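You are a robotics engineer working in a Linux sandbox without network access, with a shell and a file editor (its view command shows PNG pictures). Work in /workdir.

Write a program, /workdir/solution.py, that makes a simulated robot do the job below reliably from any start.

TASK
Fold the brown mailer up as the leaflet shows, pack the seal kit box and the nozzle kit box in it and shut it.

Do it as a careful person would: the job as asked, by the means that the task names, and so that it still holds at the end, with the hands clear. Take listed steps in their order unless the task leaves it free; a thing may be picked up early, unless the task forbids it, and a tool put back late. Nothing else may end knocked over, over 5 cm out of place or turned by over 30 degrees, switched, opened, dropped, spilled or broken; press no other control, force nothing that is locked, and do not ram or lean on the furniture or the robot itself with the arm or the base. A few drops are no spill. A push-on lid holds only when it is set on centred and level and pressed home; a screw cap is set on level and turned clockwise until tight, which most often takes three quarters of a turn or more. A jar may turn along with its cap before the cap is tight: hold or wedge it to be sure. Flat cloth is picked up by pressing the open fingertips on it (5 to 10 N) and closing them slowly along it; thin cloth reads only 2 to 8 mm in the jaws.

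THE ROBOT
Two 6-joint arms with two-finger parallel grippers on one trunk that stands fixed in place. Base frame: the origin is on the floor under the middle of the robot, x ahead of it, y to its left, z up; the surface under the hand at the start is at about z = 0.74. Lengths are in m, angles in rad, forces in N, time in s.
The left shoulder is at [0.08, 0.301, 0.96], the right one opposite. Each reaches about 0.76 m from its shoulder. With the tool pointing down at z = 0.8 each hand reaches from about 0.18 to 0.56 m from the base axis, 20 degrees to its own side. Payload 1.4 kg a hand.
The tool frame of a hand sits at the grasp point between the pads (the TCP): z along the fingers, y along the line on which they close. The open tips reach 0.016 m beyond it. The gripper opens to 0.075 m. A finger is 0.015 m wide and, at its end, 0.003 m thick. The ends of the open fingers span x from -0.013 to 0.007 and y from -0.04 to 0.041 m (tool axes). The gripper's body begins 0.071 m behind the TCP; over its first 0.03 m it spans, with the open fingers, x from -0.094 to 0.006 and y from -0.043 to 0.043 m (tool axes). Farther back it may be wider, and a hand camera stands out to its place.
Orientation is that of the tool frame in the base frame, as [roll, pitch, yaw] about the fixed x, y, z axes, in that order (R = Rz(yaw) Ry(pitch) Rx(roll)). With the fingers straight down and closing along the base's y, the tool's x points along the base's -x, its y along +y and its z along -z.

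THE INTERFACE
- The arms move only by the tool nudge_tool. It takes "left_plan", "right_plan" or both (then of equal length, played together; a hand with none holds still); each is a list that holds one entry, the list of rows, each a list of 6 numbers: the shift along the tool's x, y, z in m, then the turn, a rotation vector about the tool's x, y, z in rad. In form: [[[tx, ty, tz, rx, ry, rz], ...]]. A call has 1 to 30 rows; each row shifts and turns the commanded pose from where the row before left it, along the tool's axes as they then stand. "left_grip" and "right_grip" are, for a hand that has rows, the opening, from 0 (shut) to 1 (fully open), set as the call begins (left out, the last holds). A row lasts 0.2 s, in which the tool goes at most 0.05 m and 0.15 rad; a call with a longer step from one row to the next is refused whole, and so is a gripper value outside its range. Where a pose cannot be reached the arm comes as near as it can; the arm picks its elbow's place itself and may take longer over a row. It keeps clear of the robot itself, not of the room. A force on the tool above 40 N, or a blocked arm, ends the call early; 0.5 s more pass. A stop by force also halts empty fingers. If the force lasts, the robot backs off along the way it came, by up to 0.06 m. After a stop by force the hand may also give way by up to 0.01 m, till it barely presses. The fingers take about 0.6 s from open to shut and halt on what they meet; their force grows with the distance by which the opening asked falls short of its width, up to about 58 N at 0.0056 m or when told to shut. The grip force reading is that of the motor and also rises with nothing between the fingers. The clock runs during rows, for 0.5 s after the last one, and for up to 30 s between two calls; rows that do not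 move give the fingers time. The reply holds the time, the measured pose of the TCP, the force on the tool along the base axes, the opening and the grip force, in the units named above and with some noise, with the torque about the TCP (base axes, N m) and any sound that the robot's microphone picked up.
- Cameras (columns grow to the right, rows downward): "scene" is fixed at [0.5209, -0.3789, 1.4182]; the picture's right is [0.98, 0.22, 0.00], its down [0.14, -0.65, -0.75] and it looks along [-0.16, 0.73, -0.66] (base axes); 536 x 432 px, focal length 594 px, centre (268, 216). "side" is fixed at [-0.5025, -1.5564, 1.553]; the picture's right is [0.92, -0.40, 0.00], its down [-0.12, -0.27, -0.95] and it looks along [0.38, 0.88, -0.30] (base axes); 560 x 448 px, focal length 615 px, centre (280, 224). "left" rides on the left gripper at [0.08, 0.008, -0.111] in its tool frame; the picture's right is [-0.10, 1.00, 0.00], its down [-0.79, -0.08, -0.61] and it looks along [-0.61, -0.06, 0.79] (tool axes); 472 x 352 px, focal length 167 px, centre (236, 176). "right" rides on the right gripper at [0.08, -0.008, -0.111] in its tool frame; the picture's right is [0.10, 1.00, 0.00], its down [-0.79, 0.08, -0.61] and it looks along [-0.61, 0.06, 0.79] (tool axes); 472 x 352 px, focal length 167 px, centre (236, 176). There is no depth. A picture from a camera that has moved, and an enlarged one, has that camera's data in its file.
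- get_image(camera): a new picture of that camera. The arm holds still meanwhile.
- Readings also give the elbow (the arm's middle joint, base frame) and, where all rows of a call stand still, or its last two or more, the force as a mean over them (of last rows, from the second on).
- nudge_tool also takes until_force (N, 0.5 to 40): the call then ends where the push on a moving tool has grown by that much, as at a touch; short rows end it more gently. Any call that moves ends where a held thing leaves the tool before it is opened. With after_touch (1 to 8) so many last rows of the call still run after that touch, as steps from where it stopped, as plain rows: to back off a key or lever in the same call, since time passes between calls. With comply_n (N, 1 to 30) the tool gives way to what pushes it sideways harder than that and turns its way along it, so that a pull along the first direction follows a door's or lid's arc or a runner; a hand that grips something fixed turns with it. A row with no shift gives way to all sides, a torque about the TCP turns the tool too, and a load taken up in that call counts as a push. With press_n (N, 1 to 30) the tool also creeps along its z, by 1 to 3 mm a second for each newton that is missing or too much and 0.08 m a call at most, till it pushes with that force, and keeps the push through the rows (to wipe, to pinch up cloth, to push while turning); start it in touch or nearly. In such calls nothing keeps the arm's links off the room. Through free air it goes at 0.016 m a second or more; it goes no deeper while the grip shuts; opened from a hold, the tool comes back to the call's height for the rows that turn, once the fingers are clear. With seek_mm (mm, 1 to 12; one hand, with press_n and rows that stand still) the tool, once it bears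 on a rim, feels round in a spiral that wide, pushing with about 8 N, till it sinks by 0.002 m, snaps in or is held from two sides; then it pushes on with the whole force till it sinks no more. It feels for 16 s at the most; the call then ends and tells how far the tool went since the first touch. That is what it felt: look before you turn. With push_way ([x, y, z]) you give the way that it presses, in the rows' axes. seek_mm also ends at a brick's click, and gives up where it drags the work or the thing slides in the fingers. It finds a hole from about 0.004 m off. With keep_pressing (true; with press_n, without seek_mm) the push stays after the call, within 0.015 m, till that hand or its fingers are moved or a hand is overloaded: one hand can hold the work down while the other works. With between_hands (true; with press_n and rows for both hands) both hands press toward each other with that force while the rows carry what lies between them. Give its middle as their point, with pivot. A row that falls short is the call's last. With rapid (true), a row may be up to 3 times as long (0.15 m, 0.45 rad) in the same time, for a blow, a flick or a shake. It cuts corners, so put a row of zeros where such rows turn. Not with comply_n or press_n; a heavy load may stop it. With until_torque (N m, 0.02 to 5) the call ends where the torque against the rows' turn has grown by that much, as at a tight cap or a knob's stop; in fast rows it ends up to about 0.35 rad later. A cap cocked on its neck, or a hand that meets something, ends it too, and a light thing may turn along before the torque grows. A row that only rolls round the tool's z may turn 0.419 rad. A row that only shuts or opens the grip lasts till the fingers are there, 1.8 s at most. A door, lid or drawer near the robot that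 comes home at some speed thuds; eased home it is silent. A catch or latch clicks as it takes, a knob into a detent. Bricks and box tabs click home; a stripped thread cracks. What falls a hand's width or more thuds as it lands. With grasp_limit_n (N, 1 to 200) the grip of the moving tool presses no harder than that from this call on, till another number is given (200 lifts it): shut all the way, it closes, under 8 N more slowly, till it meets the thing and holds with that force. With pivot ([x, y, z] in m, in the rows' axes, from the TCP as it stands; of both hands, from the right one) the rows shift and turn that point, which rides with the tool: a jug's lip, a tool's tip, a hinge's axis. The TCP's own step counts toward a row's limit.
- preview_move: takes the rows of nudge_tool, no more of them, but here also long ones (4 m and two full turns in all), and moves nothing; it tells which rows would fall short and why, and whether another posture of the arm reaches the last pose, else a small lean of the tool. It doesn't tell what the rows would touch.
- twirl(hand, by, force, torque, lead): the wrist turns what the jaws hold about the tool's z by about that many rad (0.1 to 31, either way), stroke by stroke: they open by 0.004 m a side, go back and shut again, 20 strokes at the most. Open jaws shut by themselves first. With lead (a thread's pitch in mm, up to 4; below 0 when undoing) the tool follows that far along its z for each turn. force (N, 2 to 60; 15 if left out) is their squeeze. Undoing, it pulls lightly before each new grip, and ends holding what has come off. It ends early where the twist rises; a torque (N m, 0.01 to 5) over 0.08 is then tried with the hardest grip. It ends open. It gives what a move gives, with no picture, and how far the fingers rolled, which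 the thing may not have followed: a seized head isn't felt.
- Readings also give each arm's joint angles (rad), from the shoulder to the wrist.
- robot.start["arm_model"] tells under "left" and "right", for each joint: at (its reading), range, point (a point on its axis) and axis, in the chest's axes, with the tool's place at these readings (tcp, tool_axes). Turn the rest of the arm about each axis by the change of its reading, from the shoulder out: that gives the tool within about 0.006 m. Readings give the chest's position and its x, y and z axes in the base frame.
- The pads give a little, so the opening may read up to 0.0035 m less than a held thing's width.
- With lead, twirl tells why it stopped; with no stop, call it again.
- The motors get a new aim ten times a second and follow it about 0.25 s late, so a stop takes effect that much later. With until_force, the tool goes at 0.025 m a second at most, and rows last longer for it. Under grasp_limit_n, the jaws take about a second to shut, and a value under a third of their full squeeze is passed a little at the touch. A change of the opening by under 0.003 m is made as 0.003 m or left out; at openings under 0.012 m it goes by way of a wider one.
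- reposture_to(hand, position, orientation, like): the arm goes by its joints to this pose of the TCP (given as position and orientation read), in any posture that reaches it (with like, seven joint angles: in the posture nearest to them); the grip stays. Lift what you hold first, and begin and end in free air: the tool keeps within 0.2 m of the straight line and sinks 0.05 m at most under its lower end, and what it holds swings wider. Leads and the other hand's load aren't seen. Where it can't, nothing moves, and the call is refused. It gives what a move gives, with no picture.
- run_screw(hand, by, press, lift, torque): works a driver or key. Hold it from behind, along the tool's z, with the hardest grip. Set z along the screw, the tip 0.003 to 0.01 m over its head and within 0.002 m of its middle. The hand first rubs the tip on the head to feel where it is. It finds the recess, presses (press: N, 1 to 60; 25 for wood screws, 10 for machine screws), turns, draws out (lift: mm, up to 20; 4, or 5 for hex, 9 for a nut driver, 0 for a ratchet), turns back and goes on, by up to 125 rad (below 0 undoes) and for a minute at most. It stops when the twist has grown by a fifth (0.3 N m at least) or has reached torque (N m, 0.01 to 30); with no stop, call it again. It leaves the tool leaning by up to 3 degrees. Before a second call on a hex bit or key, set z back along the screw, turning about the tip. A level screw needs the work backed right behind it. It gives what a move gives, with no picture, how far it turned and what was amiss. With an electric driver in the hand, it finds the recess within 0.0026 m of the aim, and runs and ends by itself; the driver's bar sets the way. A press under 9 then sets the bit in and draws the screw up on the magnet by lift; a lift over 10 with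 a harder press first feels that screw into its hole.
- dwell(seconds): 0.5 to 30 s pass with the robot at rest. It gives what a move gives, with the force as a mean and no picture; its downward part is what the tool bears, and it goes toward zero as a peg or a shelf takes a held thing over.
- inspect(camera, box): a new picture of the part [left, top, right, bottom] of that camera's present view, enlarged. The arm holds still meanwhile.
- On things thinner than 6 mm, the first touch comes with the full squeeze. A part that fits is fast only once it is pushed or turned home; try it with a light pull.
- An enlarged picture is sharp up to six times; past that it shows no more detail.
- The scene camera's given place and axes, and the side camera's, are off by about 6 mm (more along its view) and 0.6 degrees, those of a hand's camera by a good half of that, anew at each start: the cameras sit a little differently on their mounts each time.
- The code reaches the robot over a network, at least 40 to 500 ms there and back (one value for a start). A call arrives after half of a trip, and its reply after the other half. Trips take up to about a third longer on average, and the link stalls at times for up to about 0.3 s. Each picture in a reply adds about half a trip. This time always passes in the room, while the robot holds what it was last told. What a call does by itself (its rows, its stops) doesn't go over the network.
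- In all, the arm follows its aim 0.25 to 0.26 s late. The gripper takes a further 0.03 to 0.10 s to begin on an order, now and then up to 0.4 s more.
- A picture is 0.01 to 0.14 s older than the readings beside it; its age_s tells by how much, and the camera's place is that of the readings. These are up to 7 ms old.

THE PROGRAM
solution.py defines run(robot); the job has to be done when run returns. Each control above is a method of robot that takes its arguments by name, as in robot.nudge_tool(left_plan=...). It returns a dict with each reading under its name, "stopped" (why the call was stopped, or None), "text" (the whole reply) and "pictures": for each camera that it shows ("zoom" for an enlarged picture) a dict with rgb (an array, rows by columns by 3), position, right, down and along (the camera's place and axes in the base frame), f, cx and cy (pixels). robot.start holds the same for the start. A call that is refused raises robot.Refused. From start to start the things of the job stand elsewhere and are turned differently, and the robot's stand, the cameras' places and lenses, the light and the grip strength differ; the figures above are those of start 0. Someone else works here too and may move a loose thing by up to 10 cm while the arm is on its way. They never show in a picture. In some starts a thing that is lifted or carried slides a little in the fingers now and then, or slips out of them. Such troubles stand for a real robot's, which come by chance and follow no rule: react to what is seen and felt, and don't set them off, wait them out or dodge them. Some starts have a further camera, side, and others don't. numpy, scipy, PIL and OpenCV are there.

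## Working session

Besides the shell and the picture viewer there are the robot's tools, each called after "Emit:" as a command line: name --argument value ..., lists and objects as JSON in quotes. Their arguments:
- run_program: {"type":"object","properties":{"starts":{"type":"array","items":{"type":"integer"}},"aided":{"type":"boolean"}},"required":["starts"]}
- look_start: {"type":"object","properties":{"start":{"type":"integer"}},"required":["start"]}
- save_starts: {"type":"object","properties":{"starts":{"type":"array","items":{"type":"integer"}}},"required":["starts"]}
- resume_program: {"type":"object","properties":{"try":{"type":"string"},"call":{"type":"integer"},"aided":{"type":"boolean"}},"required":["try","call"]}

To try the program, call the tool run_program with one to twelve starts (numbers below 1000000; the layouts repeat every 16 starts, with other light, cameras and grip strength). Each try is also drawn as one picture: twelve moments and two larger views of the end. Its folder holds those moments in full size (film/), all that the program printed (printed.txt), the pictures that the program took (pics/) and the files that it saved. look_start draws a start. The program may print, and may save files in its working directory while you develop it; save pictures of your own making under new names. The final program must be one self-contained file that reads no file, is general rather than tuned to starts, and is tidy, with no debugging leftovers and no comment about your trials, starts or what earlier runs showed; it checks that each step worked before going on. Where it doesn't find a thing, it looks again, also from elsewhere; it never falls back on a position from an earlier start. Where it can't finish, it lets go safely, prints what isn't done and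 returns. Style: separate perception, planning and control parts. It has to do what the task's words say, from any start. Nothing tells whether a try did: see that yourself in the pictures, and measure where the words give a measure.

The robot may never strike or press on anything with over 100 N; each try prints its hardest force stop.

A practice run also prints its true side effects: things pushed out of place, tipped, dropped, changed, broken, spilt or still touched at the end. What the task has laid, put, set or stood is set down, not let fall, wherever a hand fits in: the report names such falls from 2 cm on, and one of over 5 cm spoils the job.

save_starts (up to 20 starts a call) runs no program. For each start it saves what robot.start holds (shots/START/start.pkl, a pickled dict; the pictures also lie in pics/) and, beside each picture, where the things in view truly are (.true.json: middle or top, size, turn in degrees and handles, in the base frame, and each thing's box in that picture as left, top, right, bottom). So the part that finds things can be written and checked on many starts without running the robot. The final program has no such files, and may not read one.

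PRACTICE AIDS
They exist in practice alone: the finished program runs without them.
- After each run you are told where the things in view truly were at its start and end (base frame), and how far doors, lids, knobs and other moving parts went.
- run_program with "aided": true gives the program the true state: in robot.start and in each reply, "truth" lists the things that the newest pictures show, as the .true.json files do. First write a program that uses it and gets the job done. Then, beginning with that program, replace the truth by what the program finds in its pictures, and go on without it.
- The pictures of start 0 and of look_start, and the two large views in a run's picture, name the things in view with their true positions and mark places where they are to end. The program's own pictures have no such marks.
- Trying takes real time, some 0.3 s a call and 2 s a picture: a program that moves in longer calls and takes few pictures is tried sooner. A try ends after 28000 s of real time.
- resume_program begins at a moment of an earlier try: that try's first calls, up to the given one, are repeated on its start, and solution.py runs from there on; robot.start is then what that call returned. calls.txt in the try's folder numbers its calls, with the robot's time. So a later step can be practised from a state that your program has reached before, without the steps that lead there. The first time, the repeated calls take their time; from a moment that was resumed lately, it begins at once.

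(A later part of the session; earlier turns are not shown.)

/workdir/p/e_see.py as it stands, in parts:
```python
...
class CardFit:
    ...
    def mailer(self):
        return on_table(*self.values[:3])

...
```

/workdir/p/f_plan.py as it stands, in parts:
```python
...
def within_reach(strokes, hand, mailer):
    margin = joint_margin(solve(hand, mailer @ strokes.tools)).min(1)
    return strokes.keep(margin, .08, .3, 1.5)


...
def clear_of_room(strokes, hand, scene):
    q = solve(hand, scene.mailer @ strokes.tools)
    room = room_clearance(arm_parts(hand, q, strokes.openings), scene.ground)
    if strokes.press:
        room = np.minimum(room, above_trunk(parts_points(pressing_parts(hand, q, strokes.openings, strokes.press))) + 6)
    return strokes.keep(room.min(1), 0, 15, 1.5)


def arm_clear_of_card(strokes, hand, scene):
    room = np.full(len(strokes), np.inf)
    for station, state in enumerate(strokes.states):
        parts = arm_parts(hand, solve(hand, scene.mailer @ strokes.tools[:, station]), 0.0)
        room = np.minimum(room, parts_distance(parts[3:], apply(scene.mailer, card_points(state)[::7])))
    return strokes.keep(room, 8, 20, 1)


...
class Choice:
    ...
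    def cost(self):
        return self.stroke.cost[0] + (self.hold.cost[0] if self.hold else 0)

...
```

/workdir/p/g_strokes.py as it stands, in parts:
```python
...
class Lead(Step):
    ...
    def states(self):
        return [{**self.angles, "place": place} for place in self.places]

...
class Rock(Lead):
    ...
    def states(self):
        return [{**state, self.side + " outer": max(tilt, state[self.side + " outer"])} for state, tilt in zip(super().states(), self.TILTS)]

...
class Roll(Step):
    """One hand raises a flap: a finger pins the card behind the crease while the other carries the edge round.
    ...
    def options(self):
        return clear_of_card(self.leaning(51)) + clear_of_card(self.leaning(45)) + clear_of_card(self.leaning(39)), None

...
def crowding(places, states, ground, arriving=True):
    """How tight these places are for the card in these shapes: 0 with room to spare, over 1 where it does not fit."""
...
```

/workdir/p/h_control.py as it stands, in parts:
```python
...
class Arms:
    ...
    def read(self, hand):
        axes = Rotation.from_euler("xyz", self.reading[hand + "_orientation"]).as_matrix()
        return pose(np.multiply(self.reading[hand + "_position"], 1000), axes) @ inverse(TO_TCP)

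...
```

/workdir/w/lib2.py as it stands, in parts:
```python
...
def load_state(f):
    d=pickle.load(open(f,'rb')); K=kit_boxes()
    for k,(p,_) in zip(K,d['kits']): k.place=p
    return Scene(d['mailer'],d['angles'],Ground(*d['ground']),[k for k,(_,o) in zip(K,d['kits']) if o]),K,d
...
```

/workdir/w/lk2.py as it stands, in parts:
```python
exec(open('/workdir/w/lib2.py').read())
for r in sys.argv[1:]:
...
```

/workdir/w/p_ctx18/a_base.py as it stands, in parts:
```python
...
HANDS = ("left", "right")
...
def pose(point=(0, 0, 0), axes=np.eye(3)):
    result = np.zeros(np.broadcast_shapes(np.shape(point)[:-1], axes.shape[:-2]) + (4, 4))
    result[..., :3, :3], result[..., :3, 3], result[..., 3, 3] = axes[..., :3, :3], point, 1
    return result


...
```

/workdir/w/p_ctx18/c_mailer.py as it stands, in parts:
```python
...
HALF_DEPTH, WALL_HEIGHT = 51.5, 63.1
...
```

View /workdir/w/a.png

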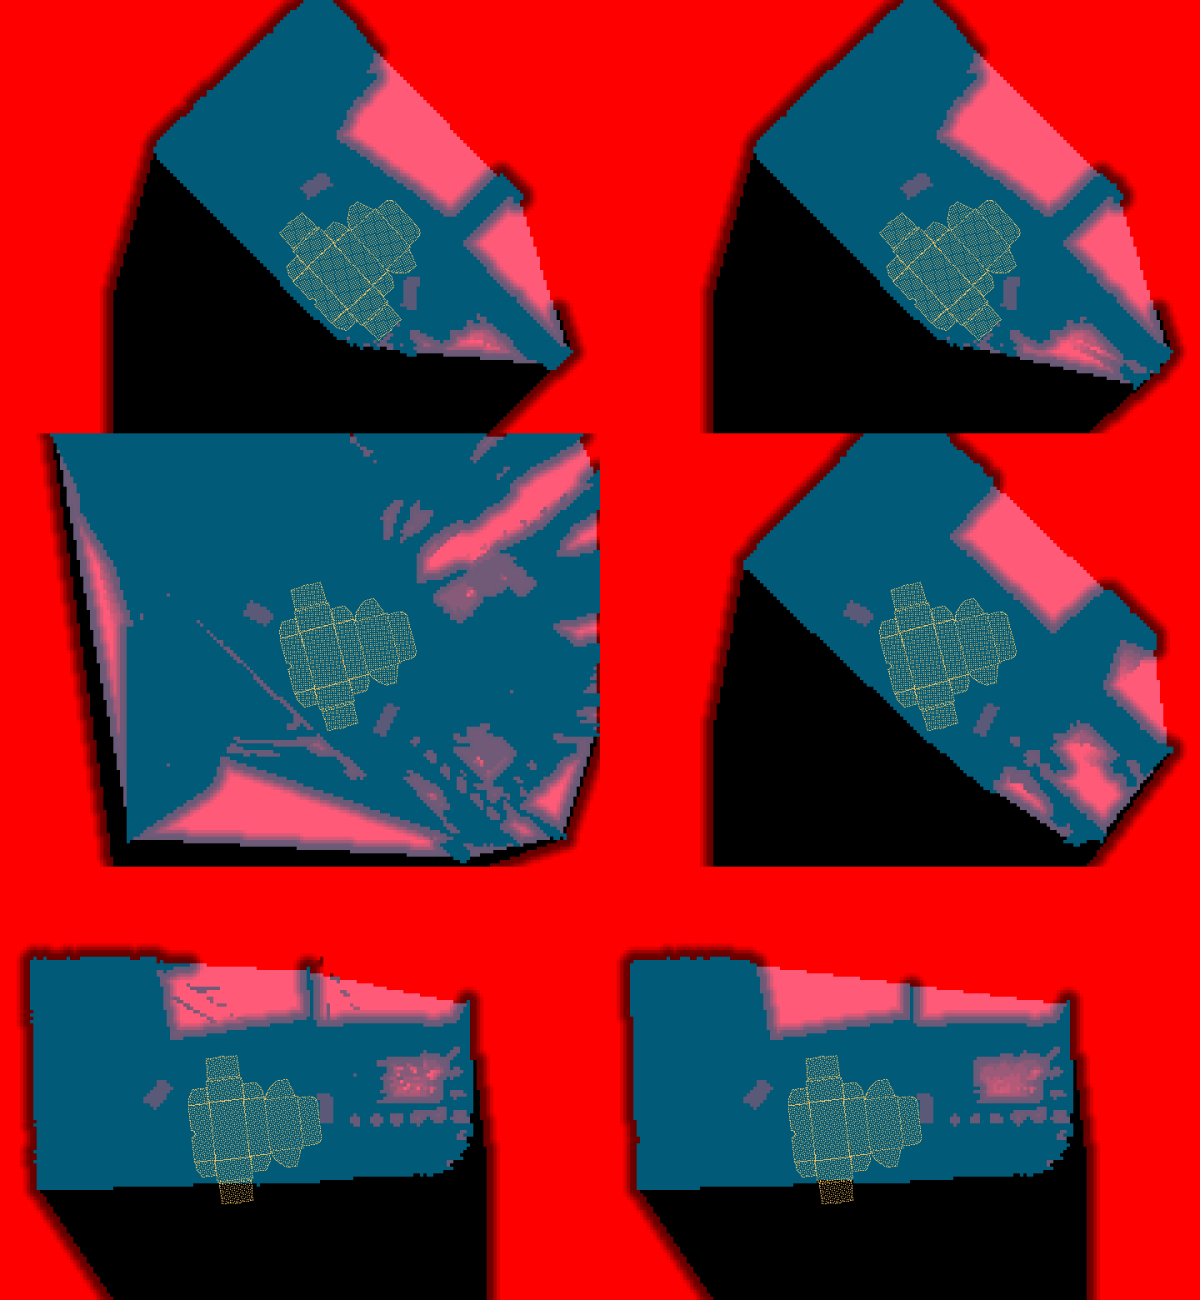

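```bash
cd /workdir && ./lg.sh runs/087_start62 130 | sed -n 5,14p; ./lg.sh runs/080_start46 130 | sed -n 5,14p; sed -n 1,130p p/b_arm.py; grep -n "TRUNK" p/a_base.py p/b_arm.py | head -3; cat > w/t1.py <<'E'
exec(open('/workdir/w/lib2.py').read())
scene,kits,d=load_state(f'runs/093_start78/00.st')
r=Roll("front", WALL_HEIGHT, (-60, -40, 40, 60),angles=scene.angles)
s=r.options[0]; print(len(s))
for dx,dy in((0,0),(13,0),(20,0),(20,20),(40,0),(40,20),(40,40),(60,40),(0,40),(20,-20),(40,-20)):
    sc=replace(scene,mailer=pose((dx,dy,0))@scene.mailer)
    out=[]
    for h in HANDS:
        a=within_reach(s,h,sc.mailer); b=clear_of_room(a,h,sc); c=arm_clear_of_card(b,h,sc); out+=[(len(a),len(b),len(c),c.cost.min(initial=99).round(1))]
    print(dx,dy,out,crowding(sc.mailer[None],s.states[1::2],sc.ground))
E
python3 w/t1.py
```

```text
frame [-12.2 -1.6 -0.5]
seal kit box error [-0.4 1.3] -0.49
nozzle kit box error [0.3 1.5] -0.49 | places 5 5 tried 4 rough 2.97 best 4.43 raising the front flap
MOVE [271.7 -121.6 -137.3] [331.7 -101.6 -137.3]
STEP moving the mailer right 0.0 at=[0 -0 0] | [75] pressed R err[2.9 -1 -3.4] w0.0 | [76] dragged R err[1.5 -0.8 -3.5] w0.0 | @82
STEP moving the mailer right 0.0 at=[0 -0 0] | [89] pressed R err[1.9 -1.3 -3.7] w0.0 | [90] dragged R err[1.5 -0.3 -3.6] w0.0 | @
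STEP raising the front flap right 1.3 spot=-40.0 flip=-1.0 pitch=10.0 lean=51.0 | [106] rest 0 w0 69.0 w 49.9 R err[6.2 2.6 -11.2]
TROUBLE the front flap did not come up | [109] trouble R err[2.8 1 -3.2] w75.0 dM=[0.9 4.9 -0] front=12 | @115 ag=0.99/775 dM=[0.9
STEP raising the front flap right 2.1 spot=40.0 flip=-1.0 pitch=-15.0 lean=51.0 | [125] rest 11 w0 66.9 w 56.5 R err[-2.6 -0.9 -6.
MOVE [329.2 -111.8 -137.8] [329.2 -111.8 -137.8]
frame [-12.4 -0.9 -0.4]
seal kit box error [-1 1.5] -0.11
nozzle kit box error [0.1 1.7] -0.61 | places 4 4 tried 1 rough 3.07 best 4.21 raising the front flap
MOVE [271.3 -121.2 -137.2] [311.3 -81.2 -137.2]
STEP moving the mailer right 0.0 at=[0 -0 0] | [57] pressed R err[0.3 -1.8 -3.1] w0.0 | [58] dragged R err[0.6 0.7 -2.9] w0.0 | @6
STEP moving the mailer left 0.0 at=[0 -0 0] | [69] pressed L err[-0.9 -3.1 -2] w0.0 | [70] dragged L err[3.1 -3 -2.3] w0.0 | @75 a
STEP raising the front flap right 2.7 spot=40.0 flip=-1.0 pitch=-15.0 lean=51.0 | [83] rest 0 w0 68.1 w 62.1 R err[-3.5 -1.7 -6.9]
MOVE [306.1 -92.4 -136.8] [306.1 -92.4 -136.8]
STEP raising the tuck flap right 0.1 spot=-35.0 flip=1.0 pitch=0.0 lean=51.0 | [109] rest 0 w0 70.8 w 42.9 R err[-2.8 -7.2 -12.3] 
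TROUBLE the tuck flap did not come up | [112] trouble R err[-2.1 -0.8 1.7] w75.0 dM=[0.8 -3.1 0.3] tuck=10 | @118 ag=0.99/920 dM=[
# ======================================================================================
# Geometry: the arms
# ======================================================================================

SHOULDER = {"left": vec(60, 300, 960), "right": vec(60, -300, 960)}
MIRROR = {"left": -1, "right": 1}
UPPER_ARM, FOREARM, WRIST_DROP = 264.0, vec(245, 0, 60), 74.0
TCP_TO_TIP = 16.0
TIP_TO_WRIST = vec(-44, 0, -166.3 - TCP_TO_TIP)
TOOL_DOWN = turn(Y, 180)
JOINT_LOW = vec(-2.583, -1.535, .035, -1.535, .035, -2.059)
JOINT_HIGH = vec(3.019, 2.059, 3.054, 1.535, 3.106, 2.059)
JOINT_STIFFNESS = vec(80, 80, 80, 10, 10, 10) * 1000      # N mm / rad
MOST_LEAD = (90, 17)        # a command farther ahead of the hand than this counts as a blocked arm
FULL_OPENING = 75.0
TIP_HALF_WIDTH, TIP_THICKNESS = 6.0, 2.3


def links(hand, q, stretch=(0, 0)):
    """Poses of the upper arm, the forearm, the wrist and the hand at joint angles q."""
    s, q = MIRROR[hand], np.moveaxis(q, -1, 0)
    upper = pose(SHOULDER[hand]) @ rotation(Z, s * q[0]) @ pose(20 * X) @ rotation(Y, q[1])
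    fore = upper @ pose((UPPER_ARM + stretch[0]) * Z) @ rotation(Y, q[2] - np.pi / 2)
    wrist = fore @ pose(FOREARM + stretch[1] * X) @ rotation(Y, q[3] - np.pi / 2) @ pose(-WRIST_DROP * Z)
    tool = wrist @ rotation(X, -s * (q[4] - np.pi / 2)) @ rotation(Z, -s * q[5]) @ TOOL_DOWN @ pose(-TIP_TO_WRIST)
    return upper, fore, wrist, tool


def forward(hand, q):
    return links(hand, q)[3]


def solve(hand, target):
    """Joint angles for a hand pose."""
    s = MIRROR[hand]
    w = np.moveaxis(apply(target, TIP_TO_WRIST) - SHOULDER[hand], -1, 0)
    swing = np.arctan2(w[1], w[0])
    m = np.moveaxis(rotation(Z, -swing) @ target @ TOOL_DOWN, (-2, -1), (0, 1))
    lean, pitch, roll = -np.arcsin(np.clip(m[1, 2], -1, 1)), np.arctan2(m[0, 2], m[2, 2]), np.arctan2(m[1, 0], m[1, 1])
    out, up = np.hypot(w[0], w[1]) - 20 + WRIST_DROP * np.sin(pitch), w[2] + WRIST_DROP * np.cos(pitch)
    fore = np.linalg.norm(FOREARM)
    bend = np.arccos(np.clip((out ** 2 + up ** 2 - UPPER_ARM ** 2 - fore ** 2) / (2 * UPPER_ARM * fore), -1, 1))
    q1 = np.arctan2(out, up) - np.arctan2(fore * np.sin(bend), UPPER_ARM + fore * np.cos(bend))
    q2 = bend + np.arctan2(FOREARM[2], FOREARM[0])
    return np.stack([s * swing, q1, q2, pitch + np.pi - q1 - q2, np.pi / 2 - s * lean, -s * roll], -1)


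def joint_margin(q):
    """How far the joints are from their limits and the elbow from straight (rad; below 0: out of reach)."""
    return np.minimum(np.minimum(q - JOINT_LOW, JOINT_HIGH - q).min(-1), (q[..., 2] - .45) / 2)


def joint_axes(hand, q):
    """Directions of the six joint axes, a point on each, and the hand's pose."""
    s = MIRROR[hand]
    upper, fore, wrist, tool = links(hand, q)
    side = upper[..., :3, 1]
    axes = np.stack(np.broadcast_arrays(s * Z, side, side, side, -s * wrist[..., :3, 0], s * tool[..., :3, 2]), -2)
    points = np.stack(np.broadcast_arrays(SHOULDER[hand], place_of(upper), place_of(fore), apply(fore, FOREARM), *[place_of(wrist)] * 2), -2)
    return axes, points, tool


def command_for(hand, q, force, at=0 * Z, moment=0 * Z, effort=1.0):
    """The joint angles to ask of the soft arm so that, at q, this point of the hand exerts this force and the hand this moment."""
    axes, points, tool = joint_axes(hand, q)
    lead = (np.cross(axes, apply(tool, at)[..., None, :] - points) @ force + axes @ moment) / JOINT_STIFFNESS
    distance, angle = apart(tool, forward(hand, q + lead))
    lead /= np.maximum(np.maximum(distance / MOST_LEAD[0], angle / MOST_LEAD[1]) / effort, 1)[..., None]
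    return np.clip(q + lead, JOINT_LOW + (.02, .02, .3, .02, .02, .02), JOINT_HIGH - .02)


def gravity_torque(hand, q):
    """The joints' load in N m."""
    axes, o, tool = joint_axes(hand, q)
    masses = [(1.2, (o[1] + o[2]) / 2, 2), (1.0, (o[2] + o[3]) / 2, 3), (.45, (o[3] + o[4]) / 2, 4),
              (.4, o[4], 5), (.7, apply(tool, (-40, 0, -106)), 6)]
    torque = np.zeros(6)
    for mass, centre, carried_by in masses:
        lever = (centre - o[:carried_by]) / 1000
        torque[:carried_by] += 9.81 * mass * (lever[:, 0] * axes[:carried_by, 1] - lever[:, 1] * axes[:carried_by, 0])
    return torque


def finger_pieces():
    """A finger, its pad in the plane y = 0 and its back toward +y."""
    def slab(outline):
        thickness = np.interp([-z for _, z in outline], [0, 31, 82], [TIP_THICKNESS, 7.5, 21])
        return np.array([(x, y, z) for (x, z), t in zip(outline, thickness) for y in (0, t)])
    return [slab([(6.3, 0), (-6, 0), (-31, -31), (6.3, -31)]),
            slab([(6.3, -31), (-31, -31), (-63, -63), (-63, -87), (6.3, -87)]),
            slab([(-63, -63), (-94, -73), (-94, -87), (-63, -87)])]


FINGER = Solid(finger_pieces(), 20, 1, 48)
PALM = Solid([block((-94, -43, -117), (6, 43, -87)), rod((-44, 0, -116), (-44, 0, -211), 29), block((-94, -10, -146), (-73, 10, -116)),
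              block((72, -21, -150), (102, 21, -120)), block((-15, -12, -146), (80, 12, -130))], 25, 2.5, 60)
WRIST = Solid([rod((8, 0, 0), (70, 0, 0), 29), block((20, -30, 0), (50, 30, 74)), rod((0, -35, 74), (0, 35, 74), 32)], 25, 4, 76)
FORE = Solid([rod((0, -40, 0), (0, 40, 0), 40), rod((30, 0, 58), (245, 0, 60), 30)], 25, 4, 76)
TRUNK_FRONT, TRUNK_TOP = 152.0, 853.0


def finger_parts(tool, opening):
    """Solids with their places."""
    shift = pose(np.multiply.outer(opening / 2, Y))
    return [(FINGER, tool @ shift), (FINGER, tool @ np.diag([1., -1, 1, 1]) @ shift)]


def arm_parts(hand, q, opening):
    """Two fingers, the palm, the wrist and the forearm."""
    _, fore, wrist, tool = links(hand, q)
    return finger_parts(tool, opening) + [(PALM, tool), (WRIST, wrist), (FORE, fore)]


def parts_points(parts):
    return np.concatenate([apply(places, solid.points) for solid, places in parts], -2)


def arm_points(parts, told=None):
    """Points on the hand where it is; then on the hand, and on wrist and forearm, both there and where the arm is told to go."""
    def points(*some):
        return np.vstack([parts_points(part).reshape(-1, 3) for part in some])

    both = [parts, told] if told else [parts]
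    return points(parts[:3]), points(*(one[:3] for one in both)), points(*(one[3:] for one in both))


def parts_distance(parts, points):
    return np.min([solid.distance(places, points) for solid, places in parts], 0)


p/b_arm.py:99:TRUNK_FRONT, TRUNK_TOP = 152.0, 853.0
162
0 0 [(0, 0, 0, 99.0), (79, 0, 0, 99.0)] [2.71]
13 0 [(0, 0, 0, 99.0), (79, 0, 0, 99.0)] [2.06]
20 0 [(0, 0, 0, 99.0), (82, 0, 0, 99.0)] [1.71]
20 20 [(0, 0, 0, 99.0), (82, 0, 0, 99.0)] [1.71]
40 0 [(0, 0, 0, 99.0), (82, 0, 0, 99.0)] [1.2]
40 20 [(0, 0, 0, 99.0), (82, 0, 0, 99.0)] [0.72]
40 40 [(0, 0, 0, 99.0), (82, 0, 0, 99.0)] [0.71]
60 40 [(0, 0, 0, 99.0), (82, 12, 12, 0.9)] [1.2]
0 40 [(0, 0, 0, 99.0), (82, 0, 0, 99.0)] [2.71]
20 -20 [(0, 0, 0, 99.0), (79, 0, 0, 99.0)] [2.]
40 -20 [(0, 0, 0, 99.0), (82, 0, 0, 99.0)] [2.]
```

```bash
cd /workdir && wc -l p/*.py && cat p/j_job.py
```

```text
   176 p/a_base.py
   130 p/b_arm.py
    93 p/c_mailer.py
    64 p/d_calib.py
   436 p/e_see.py
   479 p/f_plan.py
   766 p/g_strokes.py
   231 p/h_control.py
   322 p/i_hands.py
   289 p/j_job.py
  2986 total
# ======================================================================================
# The job
# ======================================================================================

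def stages(kits):
    """The steps in their order, in groups that can be made without moving the mailer."""
    seal, nozzle = kits
    ears = [Ear(name + " ear") for name in ("left back", "right back", "right front", "left front")]
    return [[Roll("front", WALL_HEIGHT, (-60, -40, 40, 60))],
            [Roll("tuck", TUCK_END - TUCK_Y, (-35, 0, 35)), Hoist(), Crease("front"), Crease("back")],
            ears + [Rock("left"), Rock("right"), Stand(), Wrap("left"), Seat("left"), Wrap("right"), Seat("right")],
            [Drag(seal)], [Pack(seal, 0)], [Drag(nozzle)], [Pack(nozzle, seal.size[2])],
            [Wing("left wing"), Wing("right wing")], [Tuck(), Shut()]]


class Job:
    ATTEMPTS = 12

    def __init__(self, robot):
        self.arms = Arms(robot)
        self.eyes, self.kits = Eyes(self.arms), kit_boxes()
        self.scene = Scene(None, dict.fromkeys(CREASES, 0.0), None)
        self.hands = Hands(self.arms, self.eyes, self.scene)
        self.placed, self.lies_flat = None, True        # where the mailer was put for the work in hand, and whether it lies well
        self.to_do = [step.name for stage in stages(self.kits) for step in stage]

    def sight(self, hand):
        """Looks at the flat blank to learn where a hand truly is. Gives the view, if it served."""
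        model = self.arms.models[hand]
        view = self.eyes.view(hand, self.scene.points(), (15, 4) if len(model.sightings) < 3 else (8, 1.5))
        if not locate_camera(view, self.scene.mailer):
            log('  sight', hand, 'failed', locate_camera.fit.count, locate_camera.fit.agreement)  #D
            return []
        self.arms.calibrate(hand, model.sightings + [(self.arms.joints(hand), view.camera)])
        return [view]

    def find_blank(self):
        """Finds the flat blank from where the cameras are, and makes a first, wary map of the table."""
        arms, eyes, scene = self.arms, self.eyes, self.scene
        views = {name: eyes.view(name, None, (15, 4) if name in HANDS else (10, 1.5)) for name in ("scene",) + HANDS}
        blank, score = find_blank([views["scene"]])
        if score < .6:
            blank, score = find_blank(views.values())
        located = [name for name, view in views.items() if locate_camera(view, blank)]
        eyes.scene_camera = views["scene"].camera
        for hand in HANDS:
            arms.calibrate(hand, [(arms.joints(hand), views[hand].camera)] if hand in located else [])
        rough = Ground.around(*bare_table(views.values(), blank, [], Ground.CELL))
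        under_arms = np.any([Ground.within(np.vstack(arms.points(hand)), 40) for hand in HANDS], 0)
        scene.mailer, scene.bare = blank, Ground(np.clip(rough.heights, 35, np.where(under_arms, 110, 300)), rough.table)
        log('blank', xyw(blank), score, located)  #D
        return bool(located)

    def calibrate(self):
        """Looks at the blank from all round with each hand. Gives the views if they agree with each other."""
        arms, eyes, scene, views = self.arms, self.eyes, self.scene, []
        for hand in HANDS:
            self.hands.park(OTHER[hand])
            for number, tool in enumerate(survey_poses(hand, arms.models[hand].mount, self.hands.router(hand), scene.mailer, 7)):
                try:
                    arms.travel(hand, tool, FULL_OPENING, scene)
                except Trouble:
                    continue
                views += self.sight(hand) + ([eyes.view(hand)] if number % 3 == 2 else [])
        self.hands.park_both()
        close, last = eyes.view("scene", scene.points(), (10, 1.5)), self.sight("left") + self.sight("right")
        log('residuals', *[model.misfits for model in arms.models.values()], len(last))  #D
        steady = all(len(model.misfits) > 5 and np.median(model.misfits) < 2.5 for model in arms.models.values())
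        if not (steady and last and locate_camera(close, scene.mailer)):
            return None
        eyes.scene_camera = close.camera
        return views + self.views()

    def survey(self):
        """Finds the flat blank, calibrates the cameras and the arms on it, finds the kit boxes and maps the table."""
        arms, eyes, scene = self.arms, self.eyes, self.scene
        for _ in range(4):
            views = self.find_blank() and self.calibrate()
            if views:
                break
            self.hands.park_both()
        else:
            raise Trouble("the flat mailer is not in sight")
        change = frame_error(arms.models)
        eyes.scene_camera, scene.mailer = change @ eyes.scene_camera, change @ scene.mailer
        for view in views:
            view.camera = change @ view.camera
        for hand, model in arms.models.items():
            arms.calibrate(hand, [(q, change @ camera) for q, camera in model.sightings])
        for hand in HANDS:
            scene.bare = Ground.around(*bare_table(views, scene.mailer, [], Ground.CELL))
            with suppress(Trouble):
                views += self.views_round(hand, on_table(300, scene.mailer[1, 3] - MIRROR[hand] * 400, 180), 4)
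        self.hands.park_both()
        for kit in self.kits:
            self.find_kit(kit, views)
        dump(views, blank=scene.mailer, kits=[kit.place for kit in self.kits])  #D
        scene.bare, scene.kits = Ground.around(*bare_table(views, scene.mailer, self.kits, Ground.CELL)), list(self.kits)

    def views(self, points=None):
        return [self.eyes.view(name, points) for name in ("scene",) + HANDS]

    def close_views(self, kit, place):
        points = apply(place, kit.corners * 1.4)
        return [self.eyes.view(name, points) for name in self.eyes.facing(points)]

    def spot(self, kit, place, views=None):
        """Looks closely for a kit box near this pose. Tells whether it is there."""
        views = views or self.close_views(kit, place)
        found = fit_kit(kit, views, place)
        dump(views, kit=kit.name, place=place, found=found)  #D
        kit.place = kit.place if found is None else found
        return found is not None

    def views_round(self, hand, place, count):
        """Pictures of the table round a place, from one pose of a hand after another."""
        self.hands.park(OTHER[hand])
        for tool in survey_poses(hand, self.arms.models[hand].mount, self.hands.router(hand), place, count):
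            self.arms.travel(hand, tool, FULL_OPENING, self.scene)
            yield self.eyes.view(hand)

    def find_kit(self, kit, views):
        """Finds a kit box on the table, in these pictures or else from elsewhere."""
        def found(views):
            return any(self.spot(kit, place) for place in kit_candidates(kit, views))

        if found(views):
            return
        place = self.scene.mailer if kit.place is None else kit.place
        for hand in sorted(HANDS, key=lambda hand: np.linalg.norm(SHOULDER[hand] - place_of(place))):
            with suppress(Trouble):
                if any(found([view, self.eyes.view("scene")]) for view in self.views_round(hand, place, 3)):
                    return
        raise Trouble(f"the {kit.name} is not in sight")

    def find_mailer(self, guesses, loose, slope):
        """Finds how the mailer lies and how far its creases are bent, near these guesses or else farther off and from elsewhere.

        A mailer that shows only roughly from everywhere is taken to have come to rest on something.
        """
        scene, fits = self.scene, []
        for attempt, slope in enumerate((slope, slope, 48, 27, 40)):
            self.hands.park_both(slope)
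            views = self.views(np.vstack([apply(mailer, card_points(angles)) for mailer, angles in guesses[:2]]))
            fit, shapes = fit_mailer(views, guesses, loose), [angles for _, angles in guesses]
            report(self, views, guesses, loose, fit)  #D
            self.lies_flat = fit.agreement > (.78 if attempt else .88) and fit.count > 120
            if self.lies_flat:
                break
            fits.append(fit)
            if fit.agreement < .6:
                views = self.views()
                fit = max((fit_mailer(views, [(place, angles) for angles in shapes], loose) for place in search_mailer(views, shapes[0], scene.mailer)),
                          key=lambda fit: fit.agreement)
            scene.mailer, guesses = fit.mailer, [(fit.mailer, angles) for angles in shapes + [fit.angles]]
            loose = [name for name in CREASES if name in loose or attempt and name in unlocked(fit.angles)]
        else:
            fit = max(fits, key=lambda fit: round(fit.agreement, 1) * (fit.count > 120))
            log('   ASKEW', fit.agreement)  #D
            if fit.agreement < .6 or fit.count <= 120:
                raise Trouble("the mailer is not in sight")
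        scene.mailer, scene.angles = fit.mailer, fit.angles | dict.fromkeys(locked(fit.angles), 90.0)

    def look(self, step, before):
        """Finds what has come of a step that was begun with the mailer at `before`."""
        scene, states = self.scene, [step.angles, *step.options[0].states, {**step.angles, **step.outcome()}]
        if isinstance(step, (Wrap, Seat)) and self.arms.clicks:
            heard = dict.fromkeys((step.side + " top", step.side + " inner"), 90.0)
            scene.angles, *states = (state | heard for state in (scene.angles, *states))
        guesses = [(scene.mailer, scene.angles)] + [(before @ state.get("place", np.eye(4)), state) for state in states]
        self.find_mailer(guesses, [name for name in CREASES if np.ptp([state[name] for state in states]) > 10], step.SLOPE)
        if isinstance(step, (Drag, Pack)) and not self.spot(step.kit, step.kit.place):
            self.find_kit(step.kit, self.views())
        if isinstance(step, Pack) and step.kit.lies_in(scene.mailer):
            scene.kits.remove(step.kit)
        views = [self.eyes.view("scene")] if scene.kits else []
        for kit in scene.kits:
            if kit_gone(kit, views) and not self.spot(kit, kit.place):
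                self.find_kit(kit, self.views())
                log('   kit moved', kit.name, xyw(kit.place))  #D

    def check(self, hand, kit=None):
        """With a hand poised, makes sure that the mailer, or else this kit box, is where it was when the step was planned."""
        scene = self.scene
        if kit:
            planned, views = kit.place, self.close_views(kit, kit.place)
            seen = self.spot(kit, planned, views)
            if max(np.divide(apart(planned, kit.place), (20, 15))) > 1 or not seen and kit_gone(kit, views):
                raise Trouble(f"the {kit.name} has been moved")
            return
        views = [self.eyes.view(name, scene.points()) for name in ("scene", OTHER[hand])]
        fit = CardFit(views, scene.mailer, scene.angles, (20, 5)).refine((8, 5, 4, 3))
        if fit.agreement < .85 or carry_length(fit.mailer, scene.mailer) > 3: log('   check', fit.agreement, fit.count, xyw(inverse(scene.mailer) @ fit.mailer))  #D
        if carry_length(fit.mailer, scene.mailer) > 7 if fit.agreement > .6 else mailer_gone(scene.mailer, scene.angles, views):
            dump(views, guesses=[(scene.mailer, scene.angles)], loose=[])  #D
            raise Trouble("the mailer has been moved")

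    def attempt(self, step, choice):
        """Makes a step and looks at what came of it. Tells whether it went as planned."""
        log('STEP', step.name, choice.hand, f'{choice.cost:.1f}', *[f'{k}={np.round(v, 1)}' for k, v in choice.notes.items() if np.ndim(v) < 2])  #D
        before = self.scene.mailer
        try:
            self.hands.make(step, choice, self.check)
            made = True
        except Trouble as trouble:
            print(f"{step.name}: {trouble}")
            log('TROUBLE', trouble); self.hands.note('trouble')  #D
            self.hands.let_go()
            made = False
        self.scene.failures += [(hand, before @ strokes.tools[0, 0])
                                for hand, strokes in ((choice.hand, choice.stroke), (OTHER[choice.hand], choice.hold)) if strokes and not made]
        self.look(step, before)
        return made

    def move_mailer(self, goal):
        """Slides the mailer to a place, with a new grip as often as it takes."""
        scene = self.scene
        if goal is not scene.mailer: log('MOVE', xyw(scene.mailer), xyw(goal))  #D
        for _ in range(8):
            way = find_slide(scene, goal) if carry_length(scene.mailer, goal) > 14 else None
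            if way is None:
                return
            leads = ((Lead if has_handle(scene) else Shove)(inverse(scene.mailer) @ way[:count], angles=dict(scene.angles)) for count in (15, 12, 9, 6, 4))
            lead, choice = next(((lead, choice) for lead in leads if (choice := lead.choose(scene)) and choice.cost < 4), (None, None))
            if not lead:
                raise Trouble("no arm can move the mailer")
            self.attempt(lead, choice)

    def make_room(self, steps, stay):
        """Moves the mailer to where as many as possible of these steps can be made."""
        steps = in_turn(steps, dict(self.scene.angles))
        for count in sorted({len(steps), (len(steps) + 1) // 2, 1}, reverse=True):
            place = find_place(steps[:count], self.scene, stay)
            if place is not None:
                return self.move_mailer(place)
        raise Trouble("there is no room for it")

    def prepare(self, steps, review):
        """The first of these steps, planned for the mailer as it is, and the way to make it.

        The mailer's place is reviewed if asked, if the step cannot be made there, or if the mailer has strayed from it.
        """
        def plan():
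            step = replace(steps[0], angles=dict(self.scene.angles))
            return step, step.choose(self.scene) if self.lies_flat else None

        step, choice = plan()
        if choice and not review and carry_length(self.placed, self.scene.mailer) < 25:
            return step, choice
        try:
            self.make_room(steps, stay=bool(choice))
        except Trouble as trouble:
            print(f"{steps[0].name}: {trouble}")
            log('TROUBLE', trouble)  #D
            self.find_mailer([(self.scene.mailer, self.scene.angles)], unlocked(self.scene.angles), Step.SLOPE)
        self.placed, self.lies_flat = self.scene.mailer, True
        return plan()

    def work(self, stage):
        """Makes each step of a stage, as often as it takes till it is seen to be done."""
        scene, fresh = self.scene, True
        for number, step in enumerate(stage):
            made, scene.failures, self.arms.effort = step.SHOWS, [], 1.0
            for attempt in itertools.count():
                if made and step.done(scene):
                    break
                if attempt == self.ATTEMPTS:
                    raise Trouble(f"{step.name} did not work")
                (step, choice), fresh = self.prepare(stage[number:], fresh or attempt % 3 == 2), False
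                if choice:
                    made = self.attempt(step, choice) or step.SHOWS
            self.to_do.pop(0)
            self.passed(step)  #D


def run(robot):
    job = Job(robot)
    try:
        job.survey()
        for stage in stages(job.kits):
            job.work(stage)
        print("The mailer is folded, packed and shut.")
    except Exception as trouble:
        print(f"Stopped: {trouble}. Not done: {', '.join(job.to_do)}.")
        with suppress(Exception):
            job.hands.let_go()
            job.hands.park_both()
```

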